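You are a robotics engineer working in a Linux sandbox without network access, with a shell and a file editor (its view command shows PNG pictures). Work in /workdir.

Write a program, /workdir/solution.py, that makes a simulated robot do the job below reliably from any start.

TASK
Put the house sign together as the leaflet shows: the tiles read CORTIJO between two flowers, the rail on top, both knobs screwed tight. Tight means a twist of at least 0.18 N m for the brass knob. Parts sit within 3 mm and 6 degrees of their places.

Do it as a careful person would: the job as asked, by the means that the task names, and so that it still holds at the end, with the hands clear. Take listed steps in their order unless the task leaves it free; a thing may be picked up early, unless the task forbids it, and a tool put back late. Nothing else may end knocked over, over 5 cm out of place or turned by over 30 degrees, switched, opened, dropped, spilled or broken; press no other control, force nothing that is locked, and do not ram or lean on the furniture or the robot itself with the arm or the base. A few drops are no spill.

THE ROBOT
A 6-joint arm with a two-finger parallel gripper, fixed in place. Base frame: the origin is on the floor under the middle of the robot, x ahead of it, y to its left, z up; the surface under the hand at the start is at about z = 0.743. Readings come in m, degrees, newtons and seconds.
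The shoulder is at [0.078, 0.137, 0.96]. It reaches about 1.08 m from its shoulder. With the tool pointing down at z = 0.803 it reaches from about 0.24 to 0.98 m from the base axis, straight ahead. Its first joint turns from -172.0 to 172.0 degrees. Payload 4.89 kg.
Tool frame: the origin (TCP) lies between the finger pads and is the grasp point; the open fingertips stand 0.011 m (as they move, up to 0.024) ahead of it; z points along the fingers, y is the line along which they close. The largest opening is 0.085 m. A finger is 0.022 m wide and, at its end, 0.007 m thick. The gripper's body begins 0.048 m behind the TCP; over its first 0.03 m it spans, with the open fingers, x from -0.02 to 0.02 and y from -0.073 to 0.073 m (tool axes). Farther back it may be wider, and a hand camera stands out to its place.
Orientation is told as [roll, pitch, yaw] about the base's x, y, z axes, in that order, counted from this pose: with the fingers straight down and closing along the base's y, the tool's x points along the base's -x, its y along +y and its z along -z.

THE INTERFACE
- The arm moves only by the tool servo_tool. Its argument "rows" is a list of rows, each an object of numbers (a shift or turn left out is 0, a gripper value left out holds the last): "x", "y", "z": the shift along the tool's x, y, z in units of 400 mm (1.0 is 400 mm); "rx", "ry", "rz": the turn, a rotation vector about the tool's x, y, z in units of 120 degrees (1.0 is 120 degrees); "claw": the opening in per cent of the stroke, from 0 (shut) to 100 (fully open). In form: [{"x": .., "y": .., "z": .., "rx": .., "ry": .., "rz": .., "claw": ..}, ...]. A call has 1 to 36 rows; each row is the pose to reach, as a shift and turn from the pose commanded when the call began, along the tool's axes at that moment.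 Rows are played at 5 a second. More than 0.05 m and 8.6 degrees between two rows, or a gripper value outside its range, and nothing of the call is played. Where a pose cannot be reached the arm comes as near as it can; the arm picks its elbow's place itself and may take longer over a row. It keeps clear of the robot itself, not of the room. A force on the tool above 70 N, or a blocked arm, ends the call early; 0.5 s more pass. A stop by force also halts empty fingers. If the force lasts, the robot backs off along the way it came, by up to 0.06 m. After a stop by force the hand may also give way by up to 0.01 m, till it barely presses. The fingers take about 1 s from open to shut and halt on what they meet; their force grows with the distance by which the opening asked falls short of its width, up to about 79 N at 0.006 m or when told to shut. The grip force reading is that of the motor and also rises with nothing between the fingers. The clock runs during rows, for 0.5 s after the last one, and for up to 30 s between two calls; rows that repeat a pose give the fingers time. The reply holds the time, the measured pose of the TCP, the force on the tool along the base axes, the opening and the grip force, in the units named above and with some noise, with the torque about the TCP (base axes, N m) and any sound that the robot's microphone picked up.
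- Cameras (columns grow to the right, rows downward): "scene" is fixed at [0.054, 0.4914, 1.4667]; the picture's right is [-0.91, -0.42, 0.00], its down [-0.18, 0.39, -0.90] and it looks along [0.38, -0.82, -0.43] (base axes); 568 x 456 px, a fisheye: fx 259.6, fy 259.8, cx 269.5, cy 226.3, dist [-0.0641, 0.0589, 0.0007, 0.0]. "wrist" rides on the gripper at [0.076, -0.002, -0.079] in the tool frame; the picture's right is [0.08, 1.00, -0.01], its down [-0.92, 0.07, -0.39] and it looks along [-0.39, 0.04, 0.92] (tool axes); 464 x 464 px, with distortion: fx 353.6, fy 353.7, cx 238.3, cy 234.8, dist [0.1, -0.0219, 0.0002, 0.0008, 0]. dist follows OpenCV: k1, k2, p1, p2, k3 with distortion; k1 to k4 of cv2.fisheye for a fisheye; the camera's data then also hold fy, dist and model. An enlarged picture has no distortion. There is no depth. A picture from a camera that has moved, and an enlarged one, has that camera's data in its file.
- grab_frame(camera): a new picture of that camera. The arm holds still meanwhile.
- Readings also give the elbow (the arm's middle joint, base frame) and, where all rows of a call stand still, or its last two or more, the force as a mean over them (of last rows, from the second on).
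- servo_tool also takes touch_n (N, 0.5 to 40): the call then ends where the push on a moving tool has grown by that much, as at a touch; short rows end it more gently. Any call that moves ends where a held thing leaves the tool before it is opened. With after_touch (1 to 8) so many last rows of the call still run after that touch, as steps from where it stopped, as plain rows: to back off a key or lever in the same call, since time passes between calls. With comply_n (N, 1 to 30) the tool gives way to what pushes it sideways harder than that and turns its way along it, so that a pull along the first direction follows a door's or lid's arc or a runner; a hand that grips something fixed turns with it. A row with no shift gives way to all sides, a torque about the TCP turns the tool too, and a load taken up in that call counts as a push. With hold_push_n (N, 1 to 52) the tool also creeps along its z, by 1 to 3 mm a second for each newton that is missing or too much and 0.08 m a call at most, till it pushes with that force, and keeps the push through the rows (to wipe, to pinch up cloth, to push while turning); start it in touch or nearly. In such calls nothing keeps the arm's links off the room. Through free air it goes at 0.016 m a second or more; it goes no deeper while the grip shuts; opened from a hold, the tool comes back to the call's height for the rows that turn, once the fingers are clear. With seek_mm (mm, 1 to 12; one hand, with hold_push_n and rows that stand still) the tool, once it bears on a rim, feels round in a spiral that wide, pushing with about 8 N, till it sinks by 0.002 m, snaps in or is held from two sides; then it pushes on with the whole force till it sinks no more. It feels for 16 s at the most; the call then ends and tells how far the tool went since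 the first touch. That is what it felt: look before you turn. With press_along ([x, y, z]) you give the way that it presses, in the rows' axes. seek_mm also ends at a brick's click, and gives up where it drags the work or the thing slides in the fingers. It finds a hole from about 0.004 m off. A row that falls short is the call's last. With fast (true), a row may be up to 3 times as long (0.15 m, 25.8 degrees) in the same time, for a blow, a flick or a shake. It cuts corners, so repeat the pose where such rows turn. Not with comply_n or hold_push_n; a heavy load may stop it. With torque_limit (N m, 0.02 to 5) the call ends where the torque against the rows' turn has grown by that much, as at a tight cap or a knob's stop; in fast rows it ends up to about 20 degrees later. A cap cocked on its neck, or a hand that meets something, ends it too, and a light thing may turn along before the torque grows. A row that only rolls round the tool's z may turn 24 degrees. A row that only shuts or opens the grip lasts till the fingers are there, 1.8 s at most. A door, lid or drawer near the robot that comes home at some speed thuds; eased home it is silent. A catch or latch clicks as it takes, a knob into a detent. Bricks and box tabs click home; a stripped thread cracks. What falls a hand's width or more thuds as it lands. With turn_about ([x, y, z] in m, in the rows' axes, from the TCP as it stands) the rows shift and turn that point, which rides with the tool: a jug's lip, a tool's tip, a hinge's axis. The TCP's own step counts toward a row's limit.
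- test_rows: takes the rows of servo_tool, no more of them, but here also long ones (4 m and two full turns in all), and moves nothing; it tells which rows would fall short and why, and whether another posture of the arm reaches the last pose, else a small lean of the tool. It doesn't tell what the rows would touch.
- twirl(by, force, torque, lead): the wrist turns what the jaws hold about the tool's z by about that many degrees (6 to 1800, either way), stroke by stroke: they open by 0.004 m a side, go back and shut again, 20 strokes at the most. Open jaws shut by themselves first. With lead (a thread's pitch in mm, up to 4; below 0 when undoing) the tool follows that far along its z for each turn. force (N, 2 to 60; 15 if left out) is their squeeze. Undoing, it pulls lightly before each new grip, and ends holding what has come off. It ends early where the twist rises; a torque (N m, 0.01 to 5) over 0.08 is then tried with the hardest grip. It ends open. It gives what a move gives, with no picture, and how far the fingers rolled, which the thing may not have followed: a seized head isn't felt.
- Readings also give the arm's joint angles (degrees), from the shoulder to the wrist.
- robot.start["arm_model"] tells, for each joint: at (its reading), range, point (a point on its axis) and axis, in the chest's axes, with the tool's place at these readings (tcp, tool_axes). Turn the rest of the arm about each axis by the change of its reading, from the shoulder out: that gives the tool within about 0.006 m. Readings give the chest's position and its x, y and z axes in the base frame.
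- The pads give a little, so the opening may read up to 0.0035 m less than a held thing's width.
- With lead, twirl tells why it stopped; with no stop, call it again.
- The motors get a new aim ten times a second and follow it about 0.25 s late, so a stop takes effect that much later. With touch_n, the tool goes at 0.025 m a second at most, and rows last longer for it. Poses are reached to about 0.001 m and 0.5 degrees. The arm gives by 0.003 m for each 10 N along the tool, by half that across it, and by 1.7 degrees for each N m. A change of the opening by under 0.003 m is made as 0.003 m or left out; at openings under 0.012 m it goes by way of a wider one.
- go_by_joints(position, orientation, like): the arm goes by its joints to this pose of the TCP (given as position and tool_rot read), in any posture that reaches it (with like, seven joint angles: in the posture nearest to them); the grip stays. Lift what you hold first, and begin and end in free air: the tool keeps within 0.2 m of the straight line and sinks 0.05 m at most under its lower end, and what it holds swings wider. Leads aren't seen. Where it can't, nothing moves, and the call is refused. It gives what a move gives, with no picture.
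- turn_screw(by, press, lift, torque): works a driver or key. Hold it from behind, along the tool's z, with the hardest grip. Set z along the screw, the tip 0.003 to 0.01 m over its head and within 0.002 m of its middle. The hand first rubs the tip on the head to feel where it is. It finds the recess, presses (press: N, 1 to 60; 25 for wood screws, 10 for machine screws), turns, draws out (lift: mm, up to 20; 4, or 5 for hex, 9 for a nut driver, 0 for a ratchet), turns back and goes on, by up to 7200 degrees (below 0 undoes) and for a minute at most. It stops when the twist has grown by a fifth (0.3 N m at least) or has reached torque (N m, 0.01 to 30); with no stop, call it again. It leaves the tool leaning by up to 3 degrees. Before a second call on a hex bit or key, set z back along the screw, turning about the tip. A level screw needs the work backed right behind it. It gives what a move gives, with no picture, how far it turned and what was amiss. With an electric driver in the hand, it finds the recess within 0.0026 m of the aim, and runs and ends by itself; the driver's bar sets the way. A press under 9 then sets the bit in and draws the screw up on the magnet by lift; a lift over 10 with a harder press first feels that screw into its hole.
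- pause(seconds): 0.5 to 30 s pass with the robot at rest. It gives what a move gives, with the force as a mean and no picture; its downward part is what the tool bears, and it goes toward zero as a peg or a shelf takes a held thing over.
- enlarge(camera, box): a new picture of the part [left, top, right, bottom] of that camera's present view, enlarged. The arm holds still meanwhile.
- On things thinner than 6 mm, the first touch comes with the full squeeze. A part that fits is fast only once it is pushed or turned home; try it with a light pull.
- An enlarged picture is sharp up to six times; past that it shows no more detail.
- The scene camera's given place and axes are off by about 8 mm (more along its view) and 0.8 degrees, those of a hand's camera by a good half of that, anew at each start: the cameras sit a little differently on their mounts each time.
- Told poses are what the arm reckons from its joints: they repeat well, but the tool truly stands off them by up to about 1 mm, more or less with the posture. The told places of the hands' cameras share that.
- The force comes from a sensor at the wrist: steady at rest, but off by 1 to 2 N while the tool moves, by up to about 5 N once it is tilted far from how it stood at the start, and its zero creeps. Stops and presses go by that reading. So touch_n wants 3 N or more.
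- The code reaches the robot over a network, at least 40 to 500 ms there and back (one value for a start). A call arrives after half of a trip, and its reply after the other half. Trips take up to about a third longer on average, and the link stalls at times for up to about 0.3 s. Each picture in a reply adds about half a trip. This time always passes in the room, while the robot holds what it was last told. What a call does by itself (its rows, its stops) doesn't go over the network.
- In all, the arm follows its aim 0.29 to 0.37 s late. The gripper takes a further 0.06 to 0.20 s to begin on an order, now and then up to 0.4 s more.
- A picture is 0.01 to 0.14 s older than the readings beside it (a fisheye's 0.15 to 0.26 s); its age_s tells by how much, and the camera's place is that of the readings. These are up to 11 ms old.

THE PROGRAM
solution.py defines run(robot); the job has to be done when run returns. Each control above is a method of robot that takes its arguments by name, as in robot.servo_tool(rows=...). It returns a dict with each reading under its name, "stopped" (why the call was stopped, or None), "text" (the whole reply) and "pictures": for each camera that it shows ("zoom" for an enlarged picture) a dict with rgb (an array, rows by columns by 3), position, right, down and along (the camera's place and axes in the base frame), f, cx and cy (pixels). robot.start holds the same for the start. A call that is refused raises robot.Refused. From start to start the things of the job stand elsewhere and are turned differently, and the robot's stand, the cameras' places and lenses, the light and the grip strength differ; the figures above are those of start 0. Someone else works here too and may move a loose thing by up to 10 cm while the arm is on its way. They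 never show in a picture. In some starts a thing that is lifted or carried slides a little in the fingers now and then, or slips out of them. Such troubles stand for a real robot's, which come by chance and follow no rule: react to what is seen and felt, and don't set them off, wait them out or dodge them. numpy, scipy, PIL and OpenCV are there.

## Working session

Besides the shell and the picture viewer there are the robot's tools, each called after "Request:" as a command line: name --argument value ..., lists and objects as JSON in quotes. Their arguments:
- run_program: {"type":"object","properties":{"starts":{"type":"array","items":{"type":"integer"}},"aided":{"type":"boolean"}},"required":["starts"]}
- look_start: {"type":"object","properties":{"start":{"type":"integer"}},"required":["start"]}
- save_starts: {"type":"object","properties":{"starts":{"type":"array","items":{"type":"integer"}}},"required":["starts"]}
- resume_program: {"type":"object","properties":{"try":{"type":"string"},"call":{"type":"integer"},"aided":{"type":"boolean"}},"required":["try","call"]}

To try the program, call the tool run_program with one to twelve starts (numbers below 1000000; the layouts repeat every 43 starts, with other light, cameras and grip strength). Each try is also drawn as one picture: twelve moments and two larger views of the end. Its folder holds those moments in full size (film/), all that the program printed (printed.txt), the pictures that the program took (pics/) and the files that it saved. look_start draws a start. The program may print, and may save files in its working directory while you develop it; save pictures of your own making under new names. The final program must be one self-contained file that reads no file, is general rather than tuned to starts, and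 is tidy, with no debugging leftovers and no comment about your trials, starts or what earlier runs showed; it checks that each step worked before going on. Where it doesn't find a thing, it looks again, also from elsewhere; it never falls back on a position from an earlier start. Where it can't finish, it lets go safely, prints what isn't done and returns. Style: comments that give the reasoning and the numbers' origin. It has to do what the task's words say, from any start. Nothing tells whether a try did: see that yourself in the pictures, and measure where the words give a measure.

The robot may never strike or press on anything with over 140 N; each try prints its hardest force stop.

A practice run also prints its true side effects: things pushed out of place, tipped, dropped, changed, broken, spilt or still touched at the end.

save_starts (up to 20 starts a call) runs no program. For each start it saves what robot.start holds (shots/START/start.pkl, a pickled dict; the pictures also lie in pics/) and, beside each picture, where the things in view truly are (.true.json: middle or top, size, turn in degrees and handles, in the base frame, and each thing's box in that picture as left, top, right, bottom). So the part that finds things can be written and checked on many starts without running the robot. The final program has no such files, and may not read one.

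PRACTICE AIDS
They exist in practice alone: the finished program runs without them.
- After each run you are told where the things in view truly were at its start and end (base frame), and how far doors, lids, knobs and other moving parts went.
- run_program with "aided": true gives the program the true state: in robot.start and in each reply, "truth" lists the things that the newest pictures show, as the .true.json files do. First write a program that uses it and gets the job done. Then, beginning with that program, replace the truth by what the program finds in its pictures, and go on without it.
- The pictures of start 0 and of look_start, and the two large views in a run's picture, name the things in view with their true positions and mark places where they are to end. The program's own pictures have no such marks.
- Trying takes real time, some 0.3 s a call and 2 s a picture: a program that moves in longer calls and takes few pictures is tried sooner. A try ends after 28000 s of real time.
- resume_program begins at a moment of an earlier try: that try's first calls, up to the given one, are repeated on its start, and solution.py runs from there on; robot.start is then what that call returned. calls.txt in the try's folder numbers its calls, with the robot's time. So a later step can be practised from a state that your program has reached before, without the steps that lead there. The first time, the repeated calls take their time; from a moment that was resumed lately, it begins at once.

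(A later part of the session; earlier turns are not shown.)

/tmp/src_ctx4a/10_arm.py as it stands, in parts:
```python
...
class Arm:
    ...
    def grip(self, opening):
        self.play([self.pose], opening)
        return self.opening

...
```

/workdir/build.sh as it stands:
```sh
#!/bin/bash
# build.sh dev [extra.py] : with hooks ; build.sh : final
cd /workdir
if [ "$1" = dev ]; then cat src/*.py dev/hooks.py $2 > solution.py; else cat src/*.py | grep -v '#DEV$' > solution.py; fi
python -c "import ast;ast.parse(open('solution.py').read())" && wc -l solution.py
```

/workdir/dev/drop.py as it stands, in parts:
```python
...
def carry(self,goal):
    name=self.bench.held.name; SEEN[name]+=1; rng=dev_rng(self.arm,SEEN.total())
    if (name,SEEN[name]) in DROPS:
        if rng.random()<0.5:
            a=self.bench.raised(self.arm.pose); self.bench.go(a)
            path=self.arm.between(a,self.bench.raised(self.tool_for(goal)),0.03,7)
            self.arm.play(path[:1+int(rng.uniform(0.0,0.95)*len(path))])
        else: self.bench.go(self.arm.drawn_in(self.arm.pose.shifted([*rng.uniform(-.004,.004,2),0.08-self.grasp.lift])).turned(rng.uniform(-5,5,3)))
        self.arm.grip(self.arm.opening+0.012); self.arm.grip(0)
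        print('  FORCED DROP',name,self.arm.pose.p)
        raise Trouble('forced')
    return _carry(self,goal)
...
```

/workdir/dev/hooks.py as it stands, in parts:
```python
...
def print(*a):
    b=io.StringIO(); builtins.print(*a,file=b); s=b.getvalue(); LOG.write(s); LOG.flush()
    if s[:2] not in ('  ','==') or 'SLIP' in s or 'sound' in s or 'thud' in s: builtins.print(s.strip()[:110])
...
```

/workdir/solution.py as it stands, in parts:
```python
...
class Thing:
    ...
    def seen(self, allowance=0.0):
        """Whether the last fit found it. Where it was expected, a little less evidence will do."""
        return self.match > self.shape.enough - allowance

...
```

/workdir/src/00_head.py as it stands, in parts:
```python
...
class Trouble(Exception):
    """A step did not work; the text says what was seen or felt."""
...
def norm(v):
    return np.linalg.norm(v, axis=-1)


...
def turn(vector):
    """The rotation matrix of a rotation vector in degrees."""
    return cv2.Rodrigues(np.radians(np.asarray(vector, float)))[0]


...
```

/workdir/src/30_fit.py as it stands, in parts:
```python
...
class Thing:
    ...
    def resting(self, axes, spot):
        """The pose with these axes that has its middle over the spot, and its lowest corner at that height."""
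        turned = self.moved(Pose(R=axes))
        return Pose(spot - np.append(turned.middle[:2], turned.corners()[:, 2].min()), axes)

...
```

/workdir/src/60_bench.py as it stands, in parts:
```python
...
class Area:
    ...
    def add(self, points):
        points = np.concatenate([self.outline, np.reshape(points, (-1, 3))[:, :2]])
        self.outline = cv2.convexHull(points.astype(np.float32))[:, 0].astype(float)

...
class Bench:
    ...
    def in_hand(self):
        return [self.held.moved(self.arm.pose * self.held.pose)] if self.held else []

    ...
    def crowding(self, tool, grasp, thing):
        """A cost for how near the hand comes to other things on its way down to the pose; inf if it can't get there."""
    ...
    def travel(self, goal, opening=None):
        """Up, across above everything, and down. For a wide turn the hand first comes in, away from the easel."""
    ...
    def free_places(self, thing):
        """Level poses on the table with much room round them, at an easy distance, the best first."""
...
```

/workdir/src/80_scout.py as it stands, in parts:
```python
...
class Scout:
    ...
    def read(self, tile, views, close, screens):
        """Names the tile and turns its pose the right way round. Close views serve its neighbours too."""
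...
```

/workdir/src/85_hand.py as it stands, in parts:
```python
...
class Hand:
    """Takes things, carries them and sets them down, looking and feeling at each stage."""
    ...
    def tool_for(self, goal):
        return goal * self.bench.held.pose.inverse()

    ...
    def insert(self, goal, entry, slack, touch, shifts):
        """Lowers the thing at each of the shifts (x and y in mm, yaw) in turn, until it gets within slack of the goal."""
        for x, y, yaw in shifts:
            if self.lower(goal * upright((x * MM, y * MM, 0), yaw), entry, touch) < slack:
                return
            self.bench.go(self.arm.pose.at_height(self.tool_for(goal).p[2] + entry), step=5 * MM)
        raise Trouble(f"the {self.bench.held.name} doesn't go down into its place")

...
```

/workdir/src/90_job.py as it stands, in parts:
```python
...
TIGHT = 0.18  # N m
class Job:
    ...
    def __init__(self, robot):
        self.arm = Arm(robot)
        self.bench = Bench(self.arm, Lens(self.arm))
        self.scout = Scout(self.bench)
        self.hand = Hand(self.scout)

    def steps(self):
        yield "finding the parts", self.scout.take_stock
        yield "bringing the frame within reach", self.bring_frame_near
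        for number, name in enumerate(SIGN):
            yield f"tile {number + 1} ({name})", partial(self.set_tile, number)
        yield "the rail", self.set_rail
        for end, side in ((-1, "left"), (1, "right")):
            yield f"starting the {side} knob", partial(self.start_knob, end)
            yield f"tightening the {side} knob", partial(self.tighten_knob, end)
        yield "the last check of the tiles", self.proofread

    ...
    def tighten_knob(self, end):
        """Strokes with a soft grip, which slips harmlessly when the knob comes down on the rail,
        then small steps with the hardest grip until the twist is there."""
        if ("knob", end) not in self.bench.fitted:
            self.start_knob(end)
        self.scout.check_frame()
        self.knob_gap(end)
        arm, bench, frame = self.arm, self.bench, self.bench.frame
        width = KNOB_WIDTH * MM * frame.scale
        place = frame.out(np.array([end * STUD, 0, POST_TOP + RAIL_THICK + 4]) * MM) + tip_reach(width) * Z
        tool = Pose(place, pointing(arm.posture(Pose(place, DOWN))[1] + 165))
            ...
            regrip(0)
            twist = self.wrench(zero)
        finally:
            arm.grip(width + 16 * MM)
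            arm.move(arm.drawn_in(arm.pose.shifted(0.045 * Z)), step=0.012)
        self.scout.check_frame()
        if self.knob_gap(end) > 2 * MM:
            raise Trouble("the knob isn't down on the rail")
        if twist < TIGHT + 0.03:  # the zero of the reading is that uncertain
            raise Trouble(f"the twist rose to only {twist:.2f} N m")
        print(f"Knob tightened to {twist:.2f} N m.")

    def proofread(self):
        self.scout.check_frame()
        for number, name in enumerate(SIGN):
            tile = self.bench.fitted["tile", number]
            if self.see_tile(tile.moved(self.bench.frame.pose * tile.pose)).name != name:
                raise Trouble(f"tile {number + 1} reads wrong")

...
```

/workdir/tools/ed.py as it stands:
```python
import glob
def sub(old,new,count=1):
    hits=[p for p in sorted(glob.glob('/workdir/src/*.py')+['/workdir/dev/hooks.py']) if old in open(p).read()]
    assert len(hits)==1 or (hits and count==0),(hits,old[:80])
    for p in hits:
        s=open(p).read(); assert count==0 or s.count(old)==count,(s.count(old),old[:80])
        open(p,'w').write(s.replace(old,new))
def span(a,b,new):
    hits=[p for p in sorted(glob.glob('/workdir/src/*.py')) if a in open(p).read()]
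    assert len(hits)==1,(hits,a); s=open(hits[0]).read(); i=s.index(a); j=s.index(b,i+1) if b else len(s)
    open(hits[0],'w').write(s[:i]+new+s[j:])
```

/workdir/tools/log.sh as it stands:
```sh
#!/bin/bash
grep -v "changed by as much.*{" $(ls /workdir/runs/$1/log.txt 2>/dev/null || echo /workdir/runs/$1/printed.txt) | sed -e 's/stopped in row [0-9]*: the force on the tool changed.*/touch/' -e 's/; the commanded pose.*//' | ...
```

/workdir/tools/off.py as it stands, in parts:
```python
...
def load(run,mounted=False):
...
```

```bash
cd /workdir && python - <<'E'
import sys; sys.path.insert(0,'tools')
from ed import *
sub('''        for end, side in ((-1, "left"), (1, "right")):
            yield f"starting the {side} knob", partial(self.start_knob, end)
            yield f"tightening the {side} knob", partial(self.tighten_knob, end)
''','''        yield "starting the left knob", partial(self.start_knob, -1)
        yield "starting the right knob", partial(self.start_knob, 1)
        yield "tightening the knobs", self.tighten_knobs
''')
sub('''        self.hand = Hand(self.scout)
''','''        self.hand = Hand(self.scout)
        self.twists = {-1: 0.0, 1: 0.0}  # that the knob at each end has had
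''')
sub('''        then small steps with the hardest grip until the twist is there."""''','''        then small steps with the hardest grip. Returns the twist reached."""''')
span('''        if twist < TIGHT + 0.03:''','''    def proofread''','''        return twist

    def tighten_knobs(self):
        enough = TIGHT + 0.03  # the zero of the reading is that uncertain
        for end, twist in self.twists.items():
            if twist < enough:
                self.twists[end] = self.tighten_knob(end)
        felt = "{:.2f} and {:.2f} N m".format(*self.twists.values())
        if min(self.twists.values()) < enough:
            raise Trouble(f"the twists rose to only {felt}")
        print(f"The knobs are tightened to {felt}.")

''')
E
cat > /tmp/mv.py <<'E'
import glob,pickle,os,numpy as np,json
for r in sorted(glob.glob('runs/0[12]*/shots.pkl')):
    run=os.path.dirname(r); n=int(run.split('start')[1].split('_')[0])
    D=pickle.load(open(r,'rb'))
    if not isinstance(D,dict) or not D.get('shots') or D['shots'][0].get('tag')!='spot_frame': continue
    T=[]
    for f in glob.glob(f'shots/{n}/pics/*.true.json'):
        d=json.load(open(f)); T+= d if isinstance(d,list) else d.get('things',[])
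    said=set()
    for i,s in enumerate(D['shots']):
        if s['tag']=='carry': break
        for t in s['truth'] or []:
            c=[u for u in T if u['name']==t['name']]
            if c and min(np.linalg.norm(np.array(u['centre'])-t['centre']) for u in c)>0.008 and t['name'] not in said:
                said.add(t['name']); print(run[5:],i,s['tag'],t['name'],t['centre'],[u['centre'] for u in c])
E
python /tmp/mv.py | cut -c1-170 | tail -20; ./build.sh dev
```

```text
018_start16 39 measure iron sign frame [0.749, 0.363, 0.779] [[0.875, 0.461, 0.779], [0.875, 0.461, 0.779]]
018_start33 3 spot_frame brass knob [0.729, 0.107, 0.753] [[0.808, -0.11, 0.749], [0.808, -0.11, 0.749]]
018_start33 40 measure iron sign frame [0.854, 0.218, 0.779] [[0.869, 0.214, 0.779], [0.869, 0.214, 0.779]]
018_start6 0 spot_frame brass knob [0.776, 0.346, 0.752] [[0.749, 0.401, 0.752], [0.749, 0.401, 0.752]]
019_start14 42 measure iron sign frame [0.783, 0.398, 0.797] [[0.799, 0.447, 0.797], [0.799, 0.447, 0.797]]
019_start3 0 spot_frame brass knob [0.71, 0.087, 0.76] [[0.823, 0.07, 0.765], [0.823, 0.07, 0.765]]
019_start3 5 survey flower tile [0.551, 0.088, 0.784] [[0.597, 0.533, 0.785], [0.597, 0.533, 0.785]]
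019_start3 5 survey letter o tile [0.581, 0.057, 0.784] [[0.606, 0.443, 0.785], [0.606, 0.443, 0.785]]
019_start5 1 spot_frame brass knob [0.788, -0.119, 0.75] [[0.711, 0.154, 0.75], [0.711, 0.154, 0.75]]
020_start33 3 spot_frame brass knob [0.729, 0.107, 0.753] [[0.808, -0.11, 0.749], [0.808, -0.11, 0.749]]
020_start33 40 measure iron sign frame [0.854, 0.218, 0.779] [[0.869, 0.214, 0.779], [0.869, 0.214, 0.779]]
022_start22 3 spot_frame brass knob [0.723, 0.193, 0.755] [[0.8, 0.086, 0.755], [0.8, 0.086, 0.755]]
022_start22 43 measure flower tile [0.553, 0.561, 0.776] [[0.549, 0.549, 0.776], [0.595, 0.053, 0.775], [0.549, 0.549, 0.776], [0.595, 0.053, 0.775]]
022_start29 1 spot_frame brass knob [0.816, -0.338, 0.742] [[0.891, -0.275, 0.746], [0.891, -0.275, 0.746]]
024_start22 3 spot_frame brass knob [0.723, 0.193, 0.755] [[0.8, 0.086, 0.755], [0.8, 0.086, 0.755]]
024_start22 41 measure flower tile [0.589, 0.532, 0.75] [[0.549, 0.549, 0.776], [0.595, 0.053, 0.775], [0.549, 0.549, 0.776], [0.595, 0.053, 0.775]]
024_start24 46 measure flower tile [0.693, 0.195, 0.764] [[0.648, 0.137, 0.771], [0.587, 0.477, 0.77], [0.648, 0.137, 0.771], [0.587, 0.477, 0.77]]
024_start30 0 spot_frame brass knob [0.771, -0.132, 0.743] [[0.731, 0.058, 0.743], [0.731, 0.058, 0.743]]
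024_start30 76 measure flower tile [0.673, 0.333, 0.759] [[0.531, 0.37, 0.765], [0.538, 0.062, 0.765], [0.531, 0.37, 0.765], [0.538, 0.062, 0.765]]
025_start27 42 measure iron sign frame [0.82, 0.348, 0.787] [[0.836, 0.363, 0.787], [0.836, 0.363, 0.787]]
2184 solution.py
```

Request:
run_program --starts '[4323,8625,12928,17234,21535,25837,30138,34439,38709,43030,47316,51613]' --aided true

```text
start 4323: the program ran to its end; ended at 1060 s after 509 calls; force stops 0; side effects: none; picture: runs/027_start4323/film.png
truly, at the start (base frame, m): iron sign frame middle [0.673, 0.291, 0.784], turned -165.0 degrees; flower tile middle [0.699, 0.473, 0.775], turned 88.0 degrees; letter c tile middle [0.562, 0.072, 0.775], turned 83.0 degrees; letter o tile middle [0.703, 0.609, 0.775], turned 88.0 degrees; letter r tile middle [0.595, 0.138, 0.775], turned -100.0 degrees; letter t tile middle [0.7, 0.518, 0.775], turned 88.0 degrees; letter i tile middle [0.574, 0.017, 0.775], turned 80.0 degrees; letter j tile middle [0.702, 0.564, 0.775], turned 88.0 degrees; letter o tile middle [0.705, 0.654, 0.775], turned 88.0 degrees; flower tile middle [0.588, 0.098, 0.775], turned -100.0 degrees; top rail middle [0.814, 0.584, 0.745], turned 111.0 degrees; brass knob middle [0.679, 0.138, 0.755], turned -92.0 degrees; brass knob middle [0.719, 0.012, 0.751], turned -28.0 degrees; short tile holder middle [0.585, 0.077, 0.746], turned -100.0 degrees
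truly, at the end (base frame, m): iron sign frame middle [0.672, 0.291, 0.784], turned -165.0 degrees; flower tile middle [0.805, 0.326, 0.781], turned -165.0 degrees; letter c tile middle [0.772, 0.317, 0.781], turned -165.0 degrees; letter o tile middle [0.739, 0.308, 0.781], turned -165.0 degrees; letter r tile middle [0.706, 0.3, 0.781], turned -165.0 degrees; letter t tile middle [0.672, 0.291, 0.781], turned -165.0 degrees; letter i tile middle [0.639, 0.282, 0.781], turned -165.0 degrees; letter j tile middle [0.606, 0.273, 0.781], turned -165.0 degrees; letter o tile middle [0.573, 0.264, 0.781], turned -165.0 degrees; flower tile middle [0.54, 0.255, 0.781], turned -165.0 degrees; top rail middle [0.672, 0.291, 0.811], turned -165.0 degrees; brass knob middle [0.832, 0.334, 0.834], turned 145.0 degrees; brass knob middle [0.513, 0.248, 0.834], turned -48.0 degrees; long tile holder middle [0.703, 0.564, 0.746], turned -93.0 degrees; short tile holder middle [0.585, 0.077, 0.746], turned -100.0 degrees
The knobs are tightened to 0.35 and 0.33 N m.
The sign is put together.
real 845 pics 136 calls 373

start 8625: the program ran to its end; ended at 1249 s after 567 calls; force stops 0; side effects: none; picture: runs/027_start8625/film.png
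truly, at the start (base frame, m): iron sign frame middle [0.863, 0.313, 0.775], turned -85.0 degrees; flower tile middle [0.611, 0.217, 0.766], turned 129.0 degrees; letter c tile middle [0.598, 0.505, 0.767], turned 115.0 degrees; letter o tile middle [0.631, 0.49, 0.767], turned 118.0 degrees; letter r tile middle [0.652, 0.452, 0.767], turned -60.0 degrees; letter t tile middle [0.668, 0.146, 0.766], turned -52.0 degrees; letter i tile middle [0.582, 0.253, 0.766], turned 129.0 degrees; letter j tile middle [0.64, 0.182, 0.766], turned 129.0 degrees; letter o tile middle [0.673, 0.414, 0.767], turned 119.0 degrees; flower tile middle [0.701, 0.363, 0.767], turned 119.0 degrees; top rail middle [0.74, 0.643, 0.737], turned -105.0 degrees; brass knob middle [0.756, 0.104, 0.747], turned -108.0 degrees; brass knob middle [0.776, -0.048, 0.743], turned -152.0 degrees; long tile holder middle [0.652, 0.452, 0.739], turned -61.0 degrees; short tile holder middle [0.625, 0.2, 0.739], turned -51.0 degrees
truly, at the end (base frame, m): iron sign frame middle [0.855, 0.313, 0.775], turned -81.0 degrees; flower tile middle [0.876, 0.182, 0.773], turned -81.0 degrees; letter c tile middle [0.84, 0.411, 0.773], turned -81.0 degrees; letter o tile middle [0.871, 0.215, 0.773], turned -81.0 degrees; letter r tile middle [0.85, 0.345, 0.773], turned -81.0 degrees; letter t tile middle [0.855, 0.312, 0.773], turned -81.0 degrees; letter i tile middle [0.861, 0.28, 0.773], turned -81.0 degrees; letter j tile middle [0.866, 0.248, 0.773], turned -81.0 degrees; letter o tile middle [0.845, 0.379, 0.773], turned -81.0 degrees; flower tile middle [0.834, 0.444, 0.773], turned -81.0 degrees; top rail middle [0.856, 0.314, 0.801], turned -81.0 degrees; brass knob middle [0.83, 0.47,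 0.824], turned -158.0 degrees; brass knob middle [0.881, 0.156, 0.824], turned -97.0 degrees; short tile holder middle [0.625, 0.2, 0.739], turned -51.0 degrees; long tile holder middle [0.652, 0.452, 0.739], turned -61.0 degrees
truly, parts that move: kitchen light switch turns from -10 (shut) to 10 (open) degrees: 10 at the start, 10 to 10 on the way, 10 at the end
Trouble with starting the right knob: the fingers shut to 0.0 mm at the knob.
The knobs are tightened to 0.33 and 0.31 N m.
The sign is put together.
real 968 pics 157 calls 410

start 12928: the program ran to its end; ended at 1382 s after 565 calls; force stops 0; side effects: none; picture: runs/027_start12928/film.png
truly, at the start (base frame, m): iron sign frame middle [0.861, 0.252, 0.785], turned -80.0 degrees; flower tile middle [0.601, 0.424, 0.777], turned 73.0 degrees; letter c tile middle [0.649, 0.582, 0.777], turned 73.0 degrees; letter o tile middle [0.637, 0.542, 0.777], turned 73.0 degrees; letter r tile middle [0.563, 0.171, 0.777], turned -111.0 degrees; letter t tile middle [0.578, 0.21, 0.777], turned 69.0 degrees; letter i tile middle [0.594, 0.249, 0.777], turned -111.0 degrees; letter j tile middle [0.625, 0.503, 0.777], turned 76.0 degrees; letter o tile middle [0.547, 0.132, 0.777], turned -111.0 degrees; flower tile middle [0.613, 0.463, 0.777], turned 73.0 degrees; top rail middle [0.736, 0.701, 0.749], turned -99.0 degrees; brass knob middle [0.776, 0.177, 0.755], turned -11.0 degrees; brass knob middle [0.744, 0.097, 0.755], turned -141.0 degrees; short tile holder middle [0.571, 0.191, 0.751], turned -111.0 degrees
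truly, at the end (base frame, m): iron sign frame middle [0.861, 0.252, 0.785], turned -80.0 degrees; flower tile middle [0.884, 0.129, 0.782], turned -80.0 degrees; letter c tile middle [0.845, 0.345, 0.782], turned -80.0 degrees; letter o tile middle [0.85, 0.314, 0.782], turned -80.0 degrees; letter r tile middle [0.856, 0.283, 0.782], turned -80.0 degrees; letter t tile middle [0.861, 0.253, 0.782], turned -80.0 degrees; letter i tile middle [0.867, 0.221, 0.782], turned -80.0 degrees; letter j tile middle [0.873, 0.19, 0.782], turned -80.0 degrees; letter o tile middle [0.878, 0.159, 0.782], turned -80.0 degrees; flower tile middle [0.839, 0.376, 0.782], turned -80.0 degrees; top rail middle [0.862, 0.253, 0.81], turned -80.0 degrees; brass knob middle [0.834, 0.4, 0.831], turned 23.0 degrees; brass knob middle [0.888, 0.104, 0.831], turned -31.0 degrees; short tile holder middle [0.571, 0.191, 0.751], turned -111.0 degrees
Trouble with the rail: the hand was stopped at the rail.
The knobs are tightened to 0.33 and 0.32 N m.
The sign is put together.
real 1052 pics 161 calls 404

start 17234: the program ran to its end; ended at 1160 s after 514 calls; force stops 0; side effects: none; picture: runs/027_start17234/film.png
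truly, at the start (base frame, m): iron sign frame middle [0.807, 0.373, 0.783], turned 89.0 degrees; flower tile middle [0.533, 0.598, 0.774], turned -79.0 degrees; letter c tile middle [0.608, 0.175, 0.774], turned 89.0 degrees; letter o tile middle [0.52, 0.519, 0.774], turned 97.0 degrees; letter r tile middle [0.611, 0.258, 0.774], turned 88.0 degrees; letter t tile middle [0.501, 0.666, 0.774], turned 97.0 degrees; letter i tile middle [0.613, 0.299, 0.774], turned -92.0 degrees; letter j tile middle [0.629, 0.203, 0.774], turned -87.0 degrees; letter o tile middle [0.514, 0.564, 0.774], turned -86.0 degrees; flower tile middle [0.526, 0.474, 0.774], turned 97.0 degrees; top rail middle [0.675, 0.702, 0.744], turned -85.0 degrees; brass knob middle [0.805, 0.079, 0.754], turned -88.0 degrees
truly, at the end (base frame, m): iron sign frame middle [0.799, 0.375, 0.783], turned 96.0 degrees; flower tile middle [0.784, 0.511, 0.78], turned 96.0 degrees; letter c tile middle [0.811, 0.272, 0.78], turned 96.0 degrees; letter o tile middle [0.807, 0.306, 0.78], turned 96.0 degrees; letter r tile middle [0.803, 0.341, 0.78], turned 96.0 degrees; letter t tile middle [0.799, 0.375, 0.78], turned 96.0 degrees; letter i tile middle [0.796, 0.409, 0.78], turned 96.0 degrees; letter j tile middle [0.792, 0.443, 0.78], turned 96.0 degrees; letter o tile middle [0.788, 0.477, 0.78], turned 96.0 degrees; top rail middle [0.8, 0.374, 0.81], turned -84.0 degrees; brass knob middle [0.817, 0.211, 0.834], turned -120.0 degrees; brass knob middle [0.781, 0.538, 0.834], turned -168.0 degrees; short tile holder middle [0.61, 0.237, 0.745], turned -92.0 degrees; long tile holder middle [0.514, 0.564, 0.746], turned -83.0 degrees
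truly, parts that move: kitchen light switch turns from -10 (shut) to 10 (open) degrees: 10 at the start, 10 to 10 on the way, 10 at the end; pantry light switch turns from -10 (shut) to 10 (open) degrees: 10 at the start, 10 to 10 on the way, 10 at the end
The knobs are tightened to 0.32 and 0.35 N m.
The sign is put together.
real 921 pics 132 calls 382

start 21535: the program ran to its end; ended at 1258 s after 569 calls; force stops 0; side effects: none; picture: runs/027_start21535/film.png
truly, at the start (base frame, m): iron sign frame middle [0.825, 0.339, 0.784], turned 92.0 degrees; flower tile middle [0.511, 0.488, 0.774], turned 99.0 degrees; letter c tile middle [0.639, -0.042, 0.774], turned -67.0 degrees; letter o tile middle [0.54, 0.442, 0.774], turned 95.0 degrees; letter r tile middle [0.531, 0.349, 0.774], turned -79.0 degrees; letter t tile middle [0.524, 0.396, 0.774], turned -81.0 degrees; letter i tile middle [0.655, -0.079, 0.774], turned -66.0 degrees; letter j tile middle [0.688, -0.153, 0.774], turned 114.0 degrees; letter o tile middle [0.538, 0.303, 0.774], turned -81.0 degrees; flower tile middle [0.672, -0.116, 0.774], turned -67.0 degrees; top rail middle [0.68, 0.461, 0.743], turned -71.0 degrees; brass knob middle [0.699, 0.076, 0.754], turned -75.0 degrees; brass knob middle [0.865, -0.061, 0.75], turned -38.0 degrees; short tile holder middle [0.664, -0.098, 0.745], turned -66.0 degrees
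truly, at the end (base frame, m): iron sign frame middle [0.815, 0.341, 0.784], turned 96.0 degrees; flower tile middle [0.801, 0.483, 0.781], turned 96.0 degrees; letter c tile middle [0.826, 0.236, 0.781], turned 96.0 degrees; letter o tile middle [0.804, 0.447, 0.781], turned 96.0 degrees; letter r tile middle [0.818, 0.307, 0.781], turned 96.0 degrees; letter t tile middle [0.815, 0.342, 0.781], turned 96.0 degrees; letter i tile middle [0.812, 0.377, 0.781], turned 96.0 degrees; letter j tile middle [0.808, 0.412, 0.781], turned 96.0 degrees; letter o tile middle [0.822, 0.271, 0.781], turned 96.0 degrees; flower tile middle [0.829, 0.2, 0.781], turned 96.0 degrees; top rail middle [0.815, 0.341, 0.811], turned -84.0 degrees; brass knob middle [0.798, 0.511, 0.836], turned 27.0 degrees; long tile holder middle [0.525, 0.396, 0.745], turned -81.0 degrees
Trouble with starting the right knob: the fingers shut to 0.0 mm at the knob.
hold [ 0.   0.  -3.1] [0. 0. 0.] 0.51 0.61 TRUE [-1.5 -0.7  0.5] tilt 3 SLIP
hold [ 1.1 -0.   1.7] [0. 0. 0.] 0.49 0.69 TRUE [-1.2 -0.3  4.2] tilt 0 SLIP
The knobs are tightened to 0.31 and 0.31 N m.
The sign is put together.
real 950 pics 152 calls 417

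start 25837: the program ran to its end; ended at 1051 s after 505 calls; force stops 0; side effects: none; picture: runs/027_start25837/film.png
truly, at the start (base frame, m): iron sign frame middle [0.73, 0.137, 0.787], turned -10.0 degrees; flower tile middle [0.668, 0.44, 0.778], turned -97.0 degrees; letter c tile middle [0.68, -0.083, 0.778], turned -82.0 degrees; letter o tile middle [0.648, 0.398, 0.778], turned 92.0 degrees; letter r tile middle [0.666, 0.005, 0.778], turned -81.0 degrees; letter t tile middle [0.673, -0.039, 0.778], turned 98.0 degrees; letter i tile middle [0.666, -0.134, 0.778], turned 90.0 degrees; letter j tile middle [0.65, 0.353, 0.778], turned -87.0 degrees; letter o tile middle [0.651, 0.309, 0.778], turned 92.0 degrees; flower tile middle [0.644, 0.486, 0.778], turned 92.0 degrees; top rail middle [0.865, 0.51, 0.748], turned -96.0 degrees; brass knob middle [0.835, -0.007, 0.758], turned -68.0 degrees; long tile holder middle [0.648, 0.398, 0.75], turned -88.0 degrees
truly, at the end (base frame, m): iron sign frame middle [0.729, 0.137, 0.787], turned -10.0 degrees; letter o tile middle [0.828, 0.12, 0.784], turned -10.0 degrees; letter r tile middle [0.696, 0.143, 0.784], turned -10.0 degrees; letter t tile middle [0.729, 0.137, 0.784], turned -10.0 degrees; letter i tile middle [0.762, 0.131, 0.784], turned -10.0 degrees; letter j tile middle [0.795, 0.126, 0.784], turned -10.0 degrees; letter o tile middle [0.663, 0.148, 0.784], turned -10.0 degrees; flower tile middle [0.862, 0.115, 0.784], turned -10.0 degrees; top rail middle [0.73, 0.137, 0.813], turned 170.0 degrees; brass knob middle [0.569, 0.164, 0.836], turned 53.0 degrees; brass knob middle [0.889, 0.11, 0.836], turned -176.0 degrees; short tile holder middle [0.677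, -0.061, 0.749], turned -81.0 degrees; kitchen light switch middle [0.535, -0.428, 1.182], turned to 10.0 degrees (shut -10.0, open 10.0); pantry light switch middle [0.405, -0.422, 1.182], turned to 10.0 degrees (shut -10.0, open 10.0)
truly, parts that move: kitchen light switch turns from -10 (shut) to 10 (open) degrees: 10 at the start, 10 to 10 on the way, 10 at the end; pantry light switch turns from -10 (shut) to 10 (open) degrees: 10 at the start, 10 to 10 on the way, 10 at the end
hold [ 0.   0.  -3.4] [0. 0. 0.] 0.56 0.88 TRUE [ 0.4 -0.2 -3.9] tilt 0 SLIP
hold [ 0.4 -0.  -4.7] [0. 0. 0.] 0.66 0.91 TRUE [ 1.1 -0.3 -4.3] tilt 0 SLIP
The knobs are tightened to 0.33 and 0.32 N m.
The sign is put together.
real 832 pics 136 calls 369

start 30138: the program ran to its end; ended at 1138 s after 517 calls; force stops 0; side effects: none; picture: runs/027_start30138/film.png
truly, at the start (base frame, m): iron sign frame middle [0.857, 0.284, 0.778], turned -85.0 degrees; flower tile middle [0.713, 0.067, 0.769], turned -113.0 degrees; letter c tile middle [0.663, -0.049, 0.769], turned -113.0 degrees; letter o tile middle [0.68, -0.01, 0.769], turned 67.0 degrees; letter t tile middle [0.662, 0.375, 0.769], turned -93.0 degrees; letter o tile middle [0.696, 0.028, 0.769], turned -113.0 degrees; top rail middle [0.756, 0.522, 0.741], turned -79.0 degrees; brass knob middle [0.809, 0.047, 0.751], turned -75.0 degrees; brass knob middle [0.823, -0.14, 0.747], turned 1.0 degrees; short tile holder middle [0.688, 0.009, 0.742], turned -113.0 degrees
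truly, at the end (base frame, m): iron sign frame middle [0.857, 0.284, 0.778], turned -85.0 degrees; flower tile middle [0.869, 0.156, 0.775], turned -85.0 degrees; letter c tile middle [0.848, 0.379, 0.775], turned -84.0 degrees; letter o tile middle [0.866, 0.188, 0.775], turned -85.0 degrees; letter r tile middle [0.854, 0.315, 0.775], turned -84.0 degrees; letter t tile middle [0.857, 0.283, 0.775], turned -85.0 degrees; letter i tile middle [0.86, 0.251, 0.775], turned -85.0 degrees; letter j tile middle [0.863, 0.22, 0.775], turned -85.0 degrees; letter o tile middle [0.851, 0.347, 0.775], turned -85.0 degrees; flower tile middle [0.844, 0.412, 0.775], turned -85.0 degrees; top rail middle [0.857, 0.284, 0.803], turned -85.0 degrees; brass knob middle [0.842, 0.437, 0.825], turned 106.0 degrees; brass knob middle [0.871, 0.13, 0.825], turned -108.0 degrees; short tile holder middle [0.688, 0.009, 0.742], turned -113.0 degrees
The knobs are tightened to 0.36 and 0.32 N m.
The sign is put together.
real 896 pics 135 calls 382

start 34439: the program ran to its end; ended at 1296 s after 524 calls; force stops 0; side effects: none; picture: runs/027_start34439/film.png
truly, at the start (base frame, m): iron sign frame middle [0.882, 0.168, 0.788], turned -88.0 degrees; flower tile middle [0.548, 0.227, 0.778], turned 106.0 degrees; letter c tile middle [0.62, 0.38, 0.778], turned 57.0 degrees; letter o tile middle [0.571, 0.147, 0.778], turned 105.0 degrees; letter r tile middle [0.698, 0.497, 0.778], turned 57.0 degrees; letter t tile middle [0.646, 0.419, 0.778], turned 57.0 degrees; letter i tile middle [0.724, 0.537, 0.778], turned -126.0 degrees; letter j tile middle [0.56, 0.187, 0.778], turned -75.0 degrees; letter o tile middle [0.537, 0.268, 0.778], turned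 105.0 degrees; flower tile middle [0.672, 0.458, 0.778], turned 57.0 degrees; top rail middle [0.873, 0.625, 0.747], turned -121.0 degrees; brass knob middle [0.817, 0.014, 0.758], turned -92.0 degrees; brass knob middle [0.754, 0.108, 0.753], turned -29.0 degrees; short tile holder middle [0.554, 0.207, 0.748], turned -74.0 degrees
truly, at the end (base frame, m): iron sign frame middle [0.882, 0.167, 0.788], turned -89.0 degrees; flower tile middle [0.886, 0.024, 0.785], turned -89.0 degrees; letter c tile middle [0.879, 0.275, 0.785], turned -89.0 degrees; letter o tile middle [0.88, 0.239, 0.785], turned -89.0 degrees; letter r tile middle [0.881, 0.203, 0.785], turned -89.0 degrees; letter t tile middle [0.882, 0.168, 0.785], turned -89.0 degrees; letter i tile middle [0.883, 0.131, 0.785], turned -89.0 degrees; letter j tile middle [0.884, 0.095, 0.785], turned -89.0 degrees; letter o tile middle [0.884, 0.06, 0.785], turned -89.0 degrees; flower tile middle [0.878, 0.311, 0.785], turned -88.0 degrees; top rail middle [0.882, 0.168, 0.816], turned -88.0 degrees; brass knob middle [0.877, 0.339, 0.84], turned -126.0 degrees; brass knob middle [0.886, -0.004, 0.84], turned 49.0 degrees; short tile holder middle [0.553, 0.207, 0.748], turned -74.0 degrees
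hold [-0.  -0.  -2.9] [0. 0. 0.] 0.50 0.86 TRUE [-1.3 -0.1 -2.7] tilt 0 SLIP
The knobs are tightened to 0.34 and 0.36 N m.
The sign is put together.
real 995 pics 132 calls 392

start 38709: the program ran to its end; ended at 1120 s after 495 calls; force stops 0; side effects: none; picture: runs/027_start38709/film.png
truly, at the start (base frame, m): iron sign frame middle [0.886, 0.198, 0.777], turned 105.0 degrees; letter c tile middle [0.592, 0.369, 0.769], turned 69.0 degrees; letter o tile middle [0.61, 0.146, 0.769], turned 117.0 degrees; letter r tile middle [0.661, 0.47, 0.769], turned -116.0 degrees; letter t tile middle [0.672, 0.018, 0.769], turned 117.0 degrees; letter i tile middle [0.678, 0.507, 0.769], turned -116.0 degrees; letter j tile middle [0.652, 0.061, 0.769], turned 116.0 degrees; letter o tile middle [0.627, 0.396, 0.769], turned 65.0 degrees; flower tile middle [0.644, 0.433, 0.769], turned 65.0 degrees; top rail middle [0.837, 0.575, 0.742], turned -105.0 degrees; brass knob middle [0.788, 0.079, 0.747], turned 72.0 degrees; brass knob middle [0.906, -0.012, 0.751], turned -48.0 degrees
truly, at the end (base frame, m): iron sign frame middle [0.886, 0.198, 0.777], turned 105.0 degrees; flower tile middle [0.917, 0.078, 0.775], turned 105.0 degrees; letter o tile middle [0.901, 0.138, 0.775], turned 105.0 degrees; letter r tile middle [0.893, 0.168, 0.775], turned 105.0 degrees; letter t tile middle [0.885, 0.199, 0.775], turned 105.0 degrees; letter i tile middle [0.877, 0.228, 0.775], turned 105.0 degrees; letter j tile middle [0.869, 0.259, 0.775], turned 105.0 degrees; letter o tile middle [0.861, 0.288, 0.775], turned 105.0 degrees; flower tile middle [0.854, 0.318, 0.775], turned 105.0 degrees; top rail middle [0.885, 0.198, 0.802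], turned -75.0 degrees; brass knob middle [0.847, 0.342, 0.823], turned -163.0 degrees; brass knob middle [0.924, 0.054, 0.823], turned 98.0 degrees; short tile holder middle [0.641, 0.082, 0.744], turned -64.0 degrees; long tile holder middle [0.644, 0.433, 0.743], turned -115.0 degrees
truly, parts that move: kitchen light switch turns from -10 (shut) to 10 (open) degrees: 10 at the start, 10 to 10 on the way, 10 at the end; pantry light switch turns from -10 (shut) to 10 (open) degrees: 10 at the start, 10 to 10 on the way, 10 at the end
The knobs are tightened to 0.38 and 0.30 N m.
The sign is put together.
real 870 pics 133 calls 362

start 43030: the program ran to its end; ended at 1305 s after 577 calls; force stops 0; side effects: none; picture: runs/027_start43030/film.png
truly, at the start (base frame, m): iron sign frame middle [0.826, 0.173, 0.773], turned -85.0 degrees; flower tile middle [0.531, 0.37, 0.765], turned -143.0 degrees; letter c tile middle [0.465, 0.32, 0.765], turned 37.0 degrees; letter o tile middle [0.529, -0.076, 0.765], turned 88.0 degrees; letter r tile middle [0.498, 0.345, 0.765], turned -143.0 degrees; letter t tile middle [0.541, 0.021, 0.765], turned 95.0 degrees; letter i tile middle [0.545, -0.021, 0.765], turned 95.0 degrees; letter j tile middle [0.564, 0.395, 0.765], turned -143.0 degrees; letter o tile middle [0.597, 0.42, 0.765], turned -143.0 degrees; flower tile middle [0.538, 0.062, 0.765], turned 95.0 degrees; top rail middle [0.848, 0.488, 0.737], turned -76.0 degrees; brass knob middle [0.731, 0.058, 0.743], turned -100.0 degrees; long tile holder middle [0.531, 0.37, 0.738], turned -143.0 degrees; short tile holder middle [0.543, 0.0, 0.739], turned -85.0 degrees
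truly, at the end (base frame, m): iron sign frame middle [0.825, 0.172, 0.773], turned -85.0 degrees; flower tile middle [0.815, 0.298, 0.77], turned -85.0 degrees; letter c tile middle [0.817, 0.266, 0.77], turned -85.0 degrees; letter o tile middle [0.833, 0.078, 0.77], turned -85.0 degrees; letter r tile middle [0.823, 0.203, 0.77], turned -85.0 degrees; letter t tile middle [0.825, 0.172, 0.77], turned -85.0 degrees; letter i tile middle [0.828, 0.14, 0.77], turned -85.0 degrees; letter j tile middle [0.83, 0.109, 0.77], turned -85.0 degrees; letter o tile middle [0.82, 0.235, 0.77], turned -85.0 degrees; flower tile middle [0.836, 0.046, 0.77], turned -85.0 degrees; top rail middle [0.825, 0.173, 0.798], turned -85.0 degrees; brass knob middle [0.812, 0.323, 0.819], turned -19.0 degrees; brass knob middle [0.838, 0.021, 0.819], turned -45.0 degrees; short tile holder middle [0.543, 0.0, 0.739], turned -85.0 degrees
truly, parts that move: pantry light switch turns from -10 (shut) to 10 (open) degrees: 10 at the start, 10 to 10 on the way, 10 at the end
The knobs are tightened to 0.34 and 0.31 N m.
The sign is put together.
real 1035 pics 141 calls 436

start 47316: the program ran to its end; ended at 1198 s after 536 calls; force stops 0; side effects: none; picture: runs/027_start47316/film.png
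truly, at the start (base frame, m): iron sign frame middle [0.875, 0.46, 0.779], turned 86.0 degrees; flower tile middle [0.616, 0.159, 0.77], turned 108.0 degrees; letter c tile middle [0.64, 0.607, 0.771], turned 76.0 degrees; letter o tile middle [0.63, 0.116, 0.77], turned 106.0 degrees; letter r tile middle [0.643, 0.073, 0.77], turned 108.0 degrees; letter t tile middle [0.656, 0.567, 0.771], turned 82.0 degrees; letter i tile middle [0.649, 0.665, 0.771], turned 73.0 degrees; letter j tile middle [0.643, 0.472, 0.771], turned -97.0 degrees; letter o tile middle [0.65, 0.524, 0.771], turned 82.0 degrees; flower tile middle [0.602, 0.202, 0.77], turned -74.0 degrees; top rail middle [0.728, 0.607, 0.741], turned -94.0 degrees; brass knob middle [0.784, 0.172, 0.751], turned -104.0 degrees; brass knob middle [0.717, 0.017, 0.747], turned -157.0 degrees; short tile holder middle [0.623, 0.138, 0.742], turned -72.0 degrees
truly, at the end (base frame, m): iron sign frame middle [0.749, 0.361, 0.779], turned 72.0 degrees; flower tile middle [0.79, 0.489, 0.777], turned 72.0 degrees; letter c tile middle [0.719, 0.266, 0.777], turned 72.0 degrees; letter o tile middle [0.728, 0.298, 0.777], turned 72.0 degrees; letter r tile middle [0.739, 0.329, 0.777], turned 72.0 degrees; letter t tile middle [0.749, 0.362, 0.777], turned 72.0 degrees; letter i tile middle [0.759, 0.392, 0.777], turned 72.0 degrees; letter j tile middle [0.77, 0.425, 0.777], turned 72.0 degrees; letter o tile middle [0.78, 0.457, 0.777], turned 72.0 degrees; flower tile middle [0.708, 0.234, 0.777], turned 72.0 degrees; top rail middle [0.749, 0.362, 0.806], turned -108.0 degrees; brass knob middle [0.7, 0.209, 0.828], turned -157.0 degrees; brass knob middle [0.798, 0.514, 0.828], turned 146.0 degrees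; short tile holder middle [0.623, 0.138, 0.742], turned -72.0 degrees; long tile holder middle [0.656, 0.567, 0.743], turned -98.0 degrees
The knobs are tightened to 0.32 and 0.30 N m.
The sign is put together.
real 899 pics 140 calls 396

start 51613: the program ran to its end; ended at 1088 s after 512 calls; force stops 0; side effects: none; picture: runs/027_start51613/film.png
truly, at the start (base frame, m): iron sign frame middle [0.88, 0.132, 0.79], turned -89.0 degrees; flower tile middle [0.622, -0.006, 0.78], turned 62.0 degrees; letter c tile middle [0.662, 0.317, 0.781], turned -68.0 degrees; letter o tile middle [0.679, 0.273, 0.781], turned 112.0 degrees; letter r tile middle [0.609, 0.388, 0.781], turned -73.0 degrees; letter t tile middle [0.578, -0.086, 0.78], turned 59.0 degrees; letter i tile middle [0.6, -0.046, 0.78], turned 62.0 degrees; letter j tile middle [0.643, 0.034, 0.78], turned 62.0 degrees; letter o tile middle [0.644, 0.36, 0.781], turned 112.0 degrees; flower tile middle [0.609, 0.446, 0.781], turned 112.0 degrees; top rail middle [0.805, 0.471, 0.75], turned -90.0 degrees; brass knob middle [0.837, -0.087, 0.76], turned -114.0 degrees; brass knob middle [0.83, -0.132, 0.756], turned 72.0 degrees
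truly, at the end (base frame, m): iron sign frame middle [0.88, 0.132, 0.79], turned -89.0 degrees; flower tile middle [0.883, -0.01, 0.787], turned -89.0 degrees; letter c tile middle [0.879, 0.238, 0.787], turned -89.0 degrees; letter o tile middle [0.879, 0.202, 0.787], turned -89.0 degrees; letter r tile middle [0.88, 0.167, 0.787], turned -89.0 degrees; letter t tile middle [0.88, 0.132, 0.787], turned -89.0 degrees; letter i tile middle [0.881, 0.097, 0.787], turned -89.0 degrees; letter j tile middle [0.881, 0.061, 0.787], turned -89.0 degrees; letter o tile middle [0.882, 0.026, 0.787], turned -89.0 degrees; flower tile middle [0.878, 0.274, 0.787], turned -89.0 degrees; top rail middle [0.881, 0.132, 0.818], turned -89.0 degrees; brass knob middle [0.878, 0.303, 0.843], turned 114.0 degrees; brass knob middle [0.883, -0.039, 0.843], turned 26.0 degrees; short tile holder middle [0.611, -0.026, 0.75], turned -119.0 degrees
hold [ 0.3 -0.  -1.9] [0. 0. 0.] 0.65 0.92 TRUE [ 0.9 -0.5 -2.7] tilt 0 SLIP
The knobs are tightened to 0.33 and 0.30 N m.
The sign is put together.
real 879 pics 136 calls 376
```

```bash
cd /workdir && cp solution.py /tmp/sol_027.py; for r in 8625 21535; do tools/log.sh 027_start$r 150 | sed -n '/starting the right/,/tightening/p' | head -14; echo; done; tools/log.sh 027_start12928 150 | sed -n '/== the rail/,/starting/p' | head -14; cat > tools/tr.py <<'E'
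"""tr.py run name lo hi : changes of the true pose of things over pictures"""
import sys,pickle
D=pickle.load(open('runs/%s/shots.pkl'%sys.argv[1],'rb')); seen=set()
for i,s in list(enumerate(D['shots']))[int(sys.argv[3]):int(sys.argv[4])]:
    for t in s['truth'] or []:
        k=(tuple(round(c/0.003) for c in t['centre']))
        if sys.argv[2] in t['name'] and k not in seen: seen.add(k); print(i,s['tag'],t['centre'],t['yaw'],t['tilt'],'tool',s['tool'][0].round(3))
E
python tools/tr.py 027_start8625 knob 100 125; echo; python tools/tr.py 027_start21535 knob 95 120; echo; python tools/tr.py 027_start12928 rail 70 110
```

```text
== starting the right knob call 346 pic 106 t 773.1 real 573
  measure frame [-0.1 -0.4  0. ] [ 0.    0.   -0.03] m 0.97
Trouble with starting the right knob: the fingers shut to 0.0 mm at the knob.
  measure frame [0.1 0.1 0. ] [ 0.    0.   -0.09] m 0.96
  enter 120 knob [ 0.6713 -0.0513  0.7429] yaw 16.5 up 0.00 m 0.87 | true brass knob [-4.3 -0.9] yaw 106.0 tilt 90 z 0.726
  measure frame [-0.3  0.8  0. ] [0.   0.   0.17] m 0.92
  picked knob x0 g9 z10 w25 t30 l0 look [-0.   0.7 -1.1] [ 0.09 -0.   -0.  ] m 0.91 w -0.2
  hold [-0.2  0.  -0.7] [0. 0. 0.] 0.71 0.86 TRUE [-0.3 -0.7  1. ] tilt 1
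  lower [-0.2 -0.2 -0.8] touch
  enter 126 knob [ 0.6922 -0.0573  0.7306] yaw -0.0 up 1.00 m 0.88 | true brass knob [ 0.2 -0.3] yaw -25.0 tilt 0 z 0.731
  picked knob x0 g9 z3 w25 t0 l0 look [-0.5  0.5  0. ] [0. 0. 0.] m 0.91 w -0.2
  hold [ 0.5 -0.  -0.6] [0. 0. 0.] 0.92 0.94 TRUE [-0.5 -0.4  0.9] tilt 0
  over [-0.2 -0.2  0. ] 0.83
  lower [-0.4  0.1  3.5] touch

== starting the right knob call 323 pic 97 t 728.3 real 529
  measure frame [-0.   0.3  0. ] [0.   0.   0.18] m 0.94
  picked knob x0 g9 z10 w25 t0 l0 look [-0.   0.3 -0.1] [-0.07  0.    0.  ] m 0.89 w 0.1
  hold [-0.6 -0.  -0.6] [0. 0. 0.] 0.50 0.83 TRUE [-1.   0.4 -0.8] tilt 91
  lower [-0.1  0.6 -0.7] touch
  enter 103 knob [0.6613 0.1926 0.7487] yaw -162.1 up 0.00 m 0.80 | true brass knob [4.2 1.7] yaw -72.0 tilt 90 z 0.733
Trouble with starting the right knob: the fingers shut to 0.0 mm at the knob.
  measure frame [ 0.2 -0.3  0. ] [0.  0.  0.1] m 0.96
  enter 115 knob [0.7437 0.1603 0.7487] yaw 151.7 up 0.00 m 0.86 | true brass knob [ 3.5 -1.7] yaw 62.0 tilt 90 z 0.735
  measure frame [ 0.2 -0.1  0. ] [ 0.    0.   -0.02] m 0.96
  picked knob x0 g9 z10 w25 t30 l0 look [-0.   0.5 -0.5] [ 0.29  0.   -0.  ] m 0.88 w -0.2
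  hold [ 0.   0.  -3.1] [0. 0. 0.] 0.51 0.61 TRUE [-1.5 -0.7  0.5] tilt 3 SLIP
  lower [-0.6 -0.3  0.5] touch
  enter 121 knob [0.6473 0.191  0.7356] yaw -0.0 up 1.00 m 0.89 | true brass knob [-0.7 -0. ] yaw 109.0 tilt 0 z 0.736

== the rail call 243 pic 78 t 603.7 real 453
  measure frame [-0.2  0.2  0. ] [0.   0.   0.05] m 0.94
  measure rail [0.1 0.2 0. ] [ 0.    0.   -0.06] m 0.95
Trouble with the rail: the hand was stopped at the rail.
  measure frame [ 0.4 -0.1  0. ] [ 0.    0.   -0.09] m 0.96
  enter 98 rail [0.7518 0.6364 0.7497] yaw 80.7 up 1.00 m 0.85 | true top rail [-0.2  0.4] yaw -99.0 tilt 0 z 0.743
  measure frame [-0.1 -0.   0. ] [ 0.    0.   -0.01] m 0.96
  measure rail [-0.1 -0.1 -0. ] [ 0.    0.   -0.09] m 0.96
  picked rail x0 g8 z-6 w18 t-12 l0 look [0.  0.3 0. ] [0. 0. 0.] m 0.92 w 0.1
  hold [-0.  -0.  -0.5] [ 0.   1.4 -0. ] 0.92 0.96 TRUE [-0.2  0.4  0.9] tilt 0
  over [-0.  -0.2  0. ] 0.97
  lower [ 0.1 -0.6  0. ] touch
  measure frame [-0.2  0.   0. ] [0.  0.  0.1] m 0.97
  accept rail [ 0.  -0.8  0.2] [-0. -0. -0.] 0.88
100 set_rail [0.756, 0.104, 0.747] -108.0 0 tool [0.854 0.396 0.894]
100 set_rail [0.776, -0.048, 0.743] -152.0 90 tool [0.854 0.396 0.894]
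104 carry [0.831, 0.47, 0.872] -76.0 0 tool [0.83  0.47  0.881]
106 measure [0.83, 0.47, 0.828] -40.0 0 tool [0.78  0.412 0.932]
109 measure [0.687, -0.047, 0.743] 106.0 90 tool [0.816 0.113 0.931]
123 carry [0.693, -0.058, 0.894] -24.0 1 tool [ 0.707 -0.051  0.901]
124 examine [0.692, -0.057, 0.747] -25.0 0 tool [ 0.685 -0.049  0.911]

95 carry [0.833, 0.172, 0.878] -62.0 0 tool [0.832 0.172 0.888]
95 carry [0.865, -0.061, 0.75] -38.0 90 tool [0.832 0.172 0.888]
97 measure [0.833, 0.171, 0.841] -27.0 0 tool [0.799 0.16  0.928]
100 carry [0.644, 0.192, 0.904] -106.0 91 tool [0.645 0.192 0.922]
101 examine [0.645, 0.187, 0.75] -72.0 90 tool [0.611 0.217 0.965]
104 measure [0.729, 0.168, 0.75] 62.0 90 tool [0.848 0.201 0.929]
118 carry [0.648, 0.191, 0.907] 109.0 3 tool [0.655 0.178 0.915]
119 examine [0.648, 0.191, 0.754] 109.0 0 tool [0.61  0.217 0.966]

70 pick [0.736, 0.701, 0.749] -99.0 0 tool [0.547 0.132 0.891]
83 measure [0.752, 0.636, 0.749] -99.0 0 tool [0.807 0.329 0.897]
103 carry [0.861, 0.252, 0.874] -80.0 0 tool [0.862 0.249 0.894]
105 measure [0.862, 0.253, 0.81] -80.0 0 tool [0.879 0.029 0.897]
```

```bash
cd /workdir && python - <<'E'
s=open('dev/drop.py').read()
s=s.replace("""        if rng.random()<0.5:
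""","""        if name=='rail':
            b,a=self.bench,self.arm; held=b.in_hand()[0]
            opts=[self.tool_for(held.resting(p.R@turn(y*Z)@turn(r*X),p.p+rng.uniform(0.01,0.06)*Z)) for p in b.free_places(held) for y in (0,180) for r in (62,-62)]
            tool=next(t for t in opts if b.crowding(t,self.grasp,None)<3)
            b.travel(tool)
        elif rng.random()<0.5:
""")
open('dev/drop.py','w').write(s)
E
(cat dev/drop.py; echo "SEED=2; DROPS={('J',1),('rail',1)}; MOVES={'tile 3':'frame','tile 4':'R','starting the right':'frame'}") > /tmp/x.py; ./build.sh dev /tmp/x.py
```

```text
2224 solution.py
```

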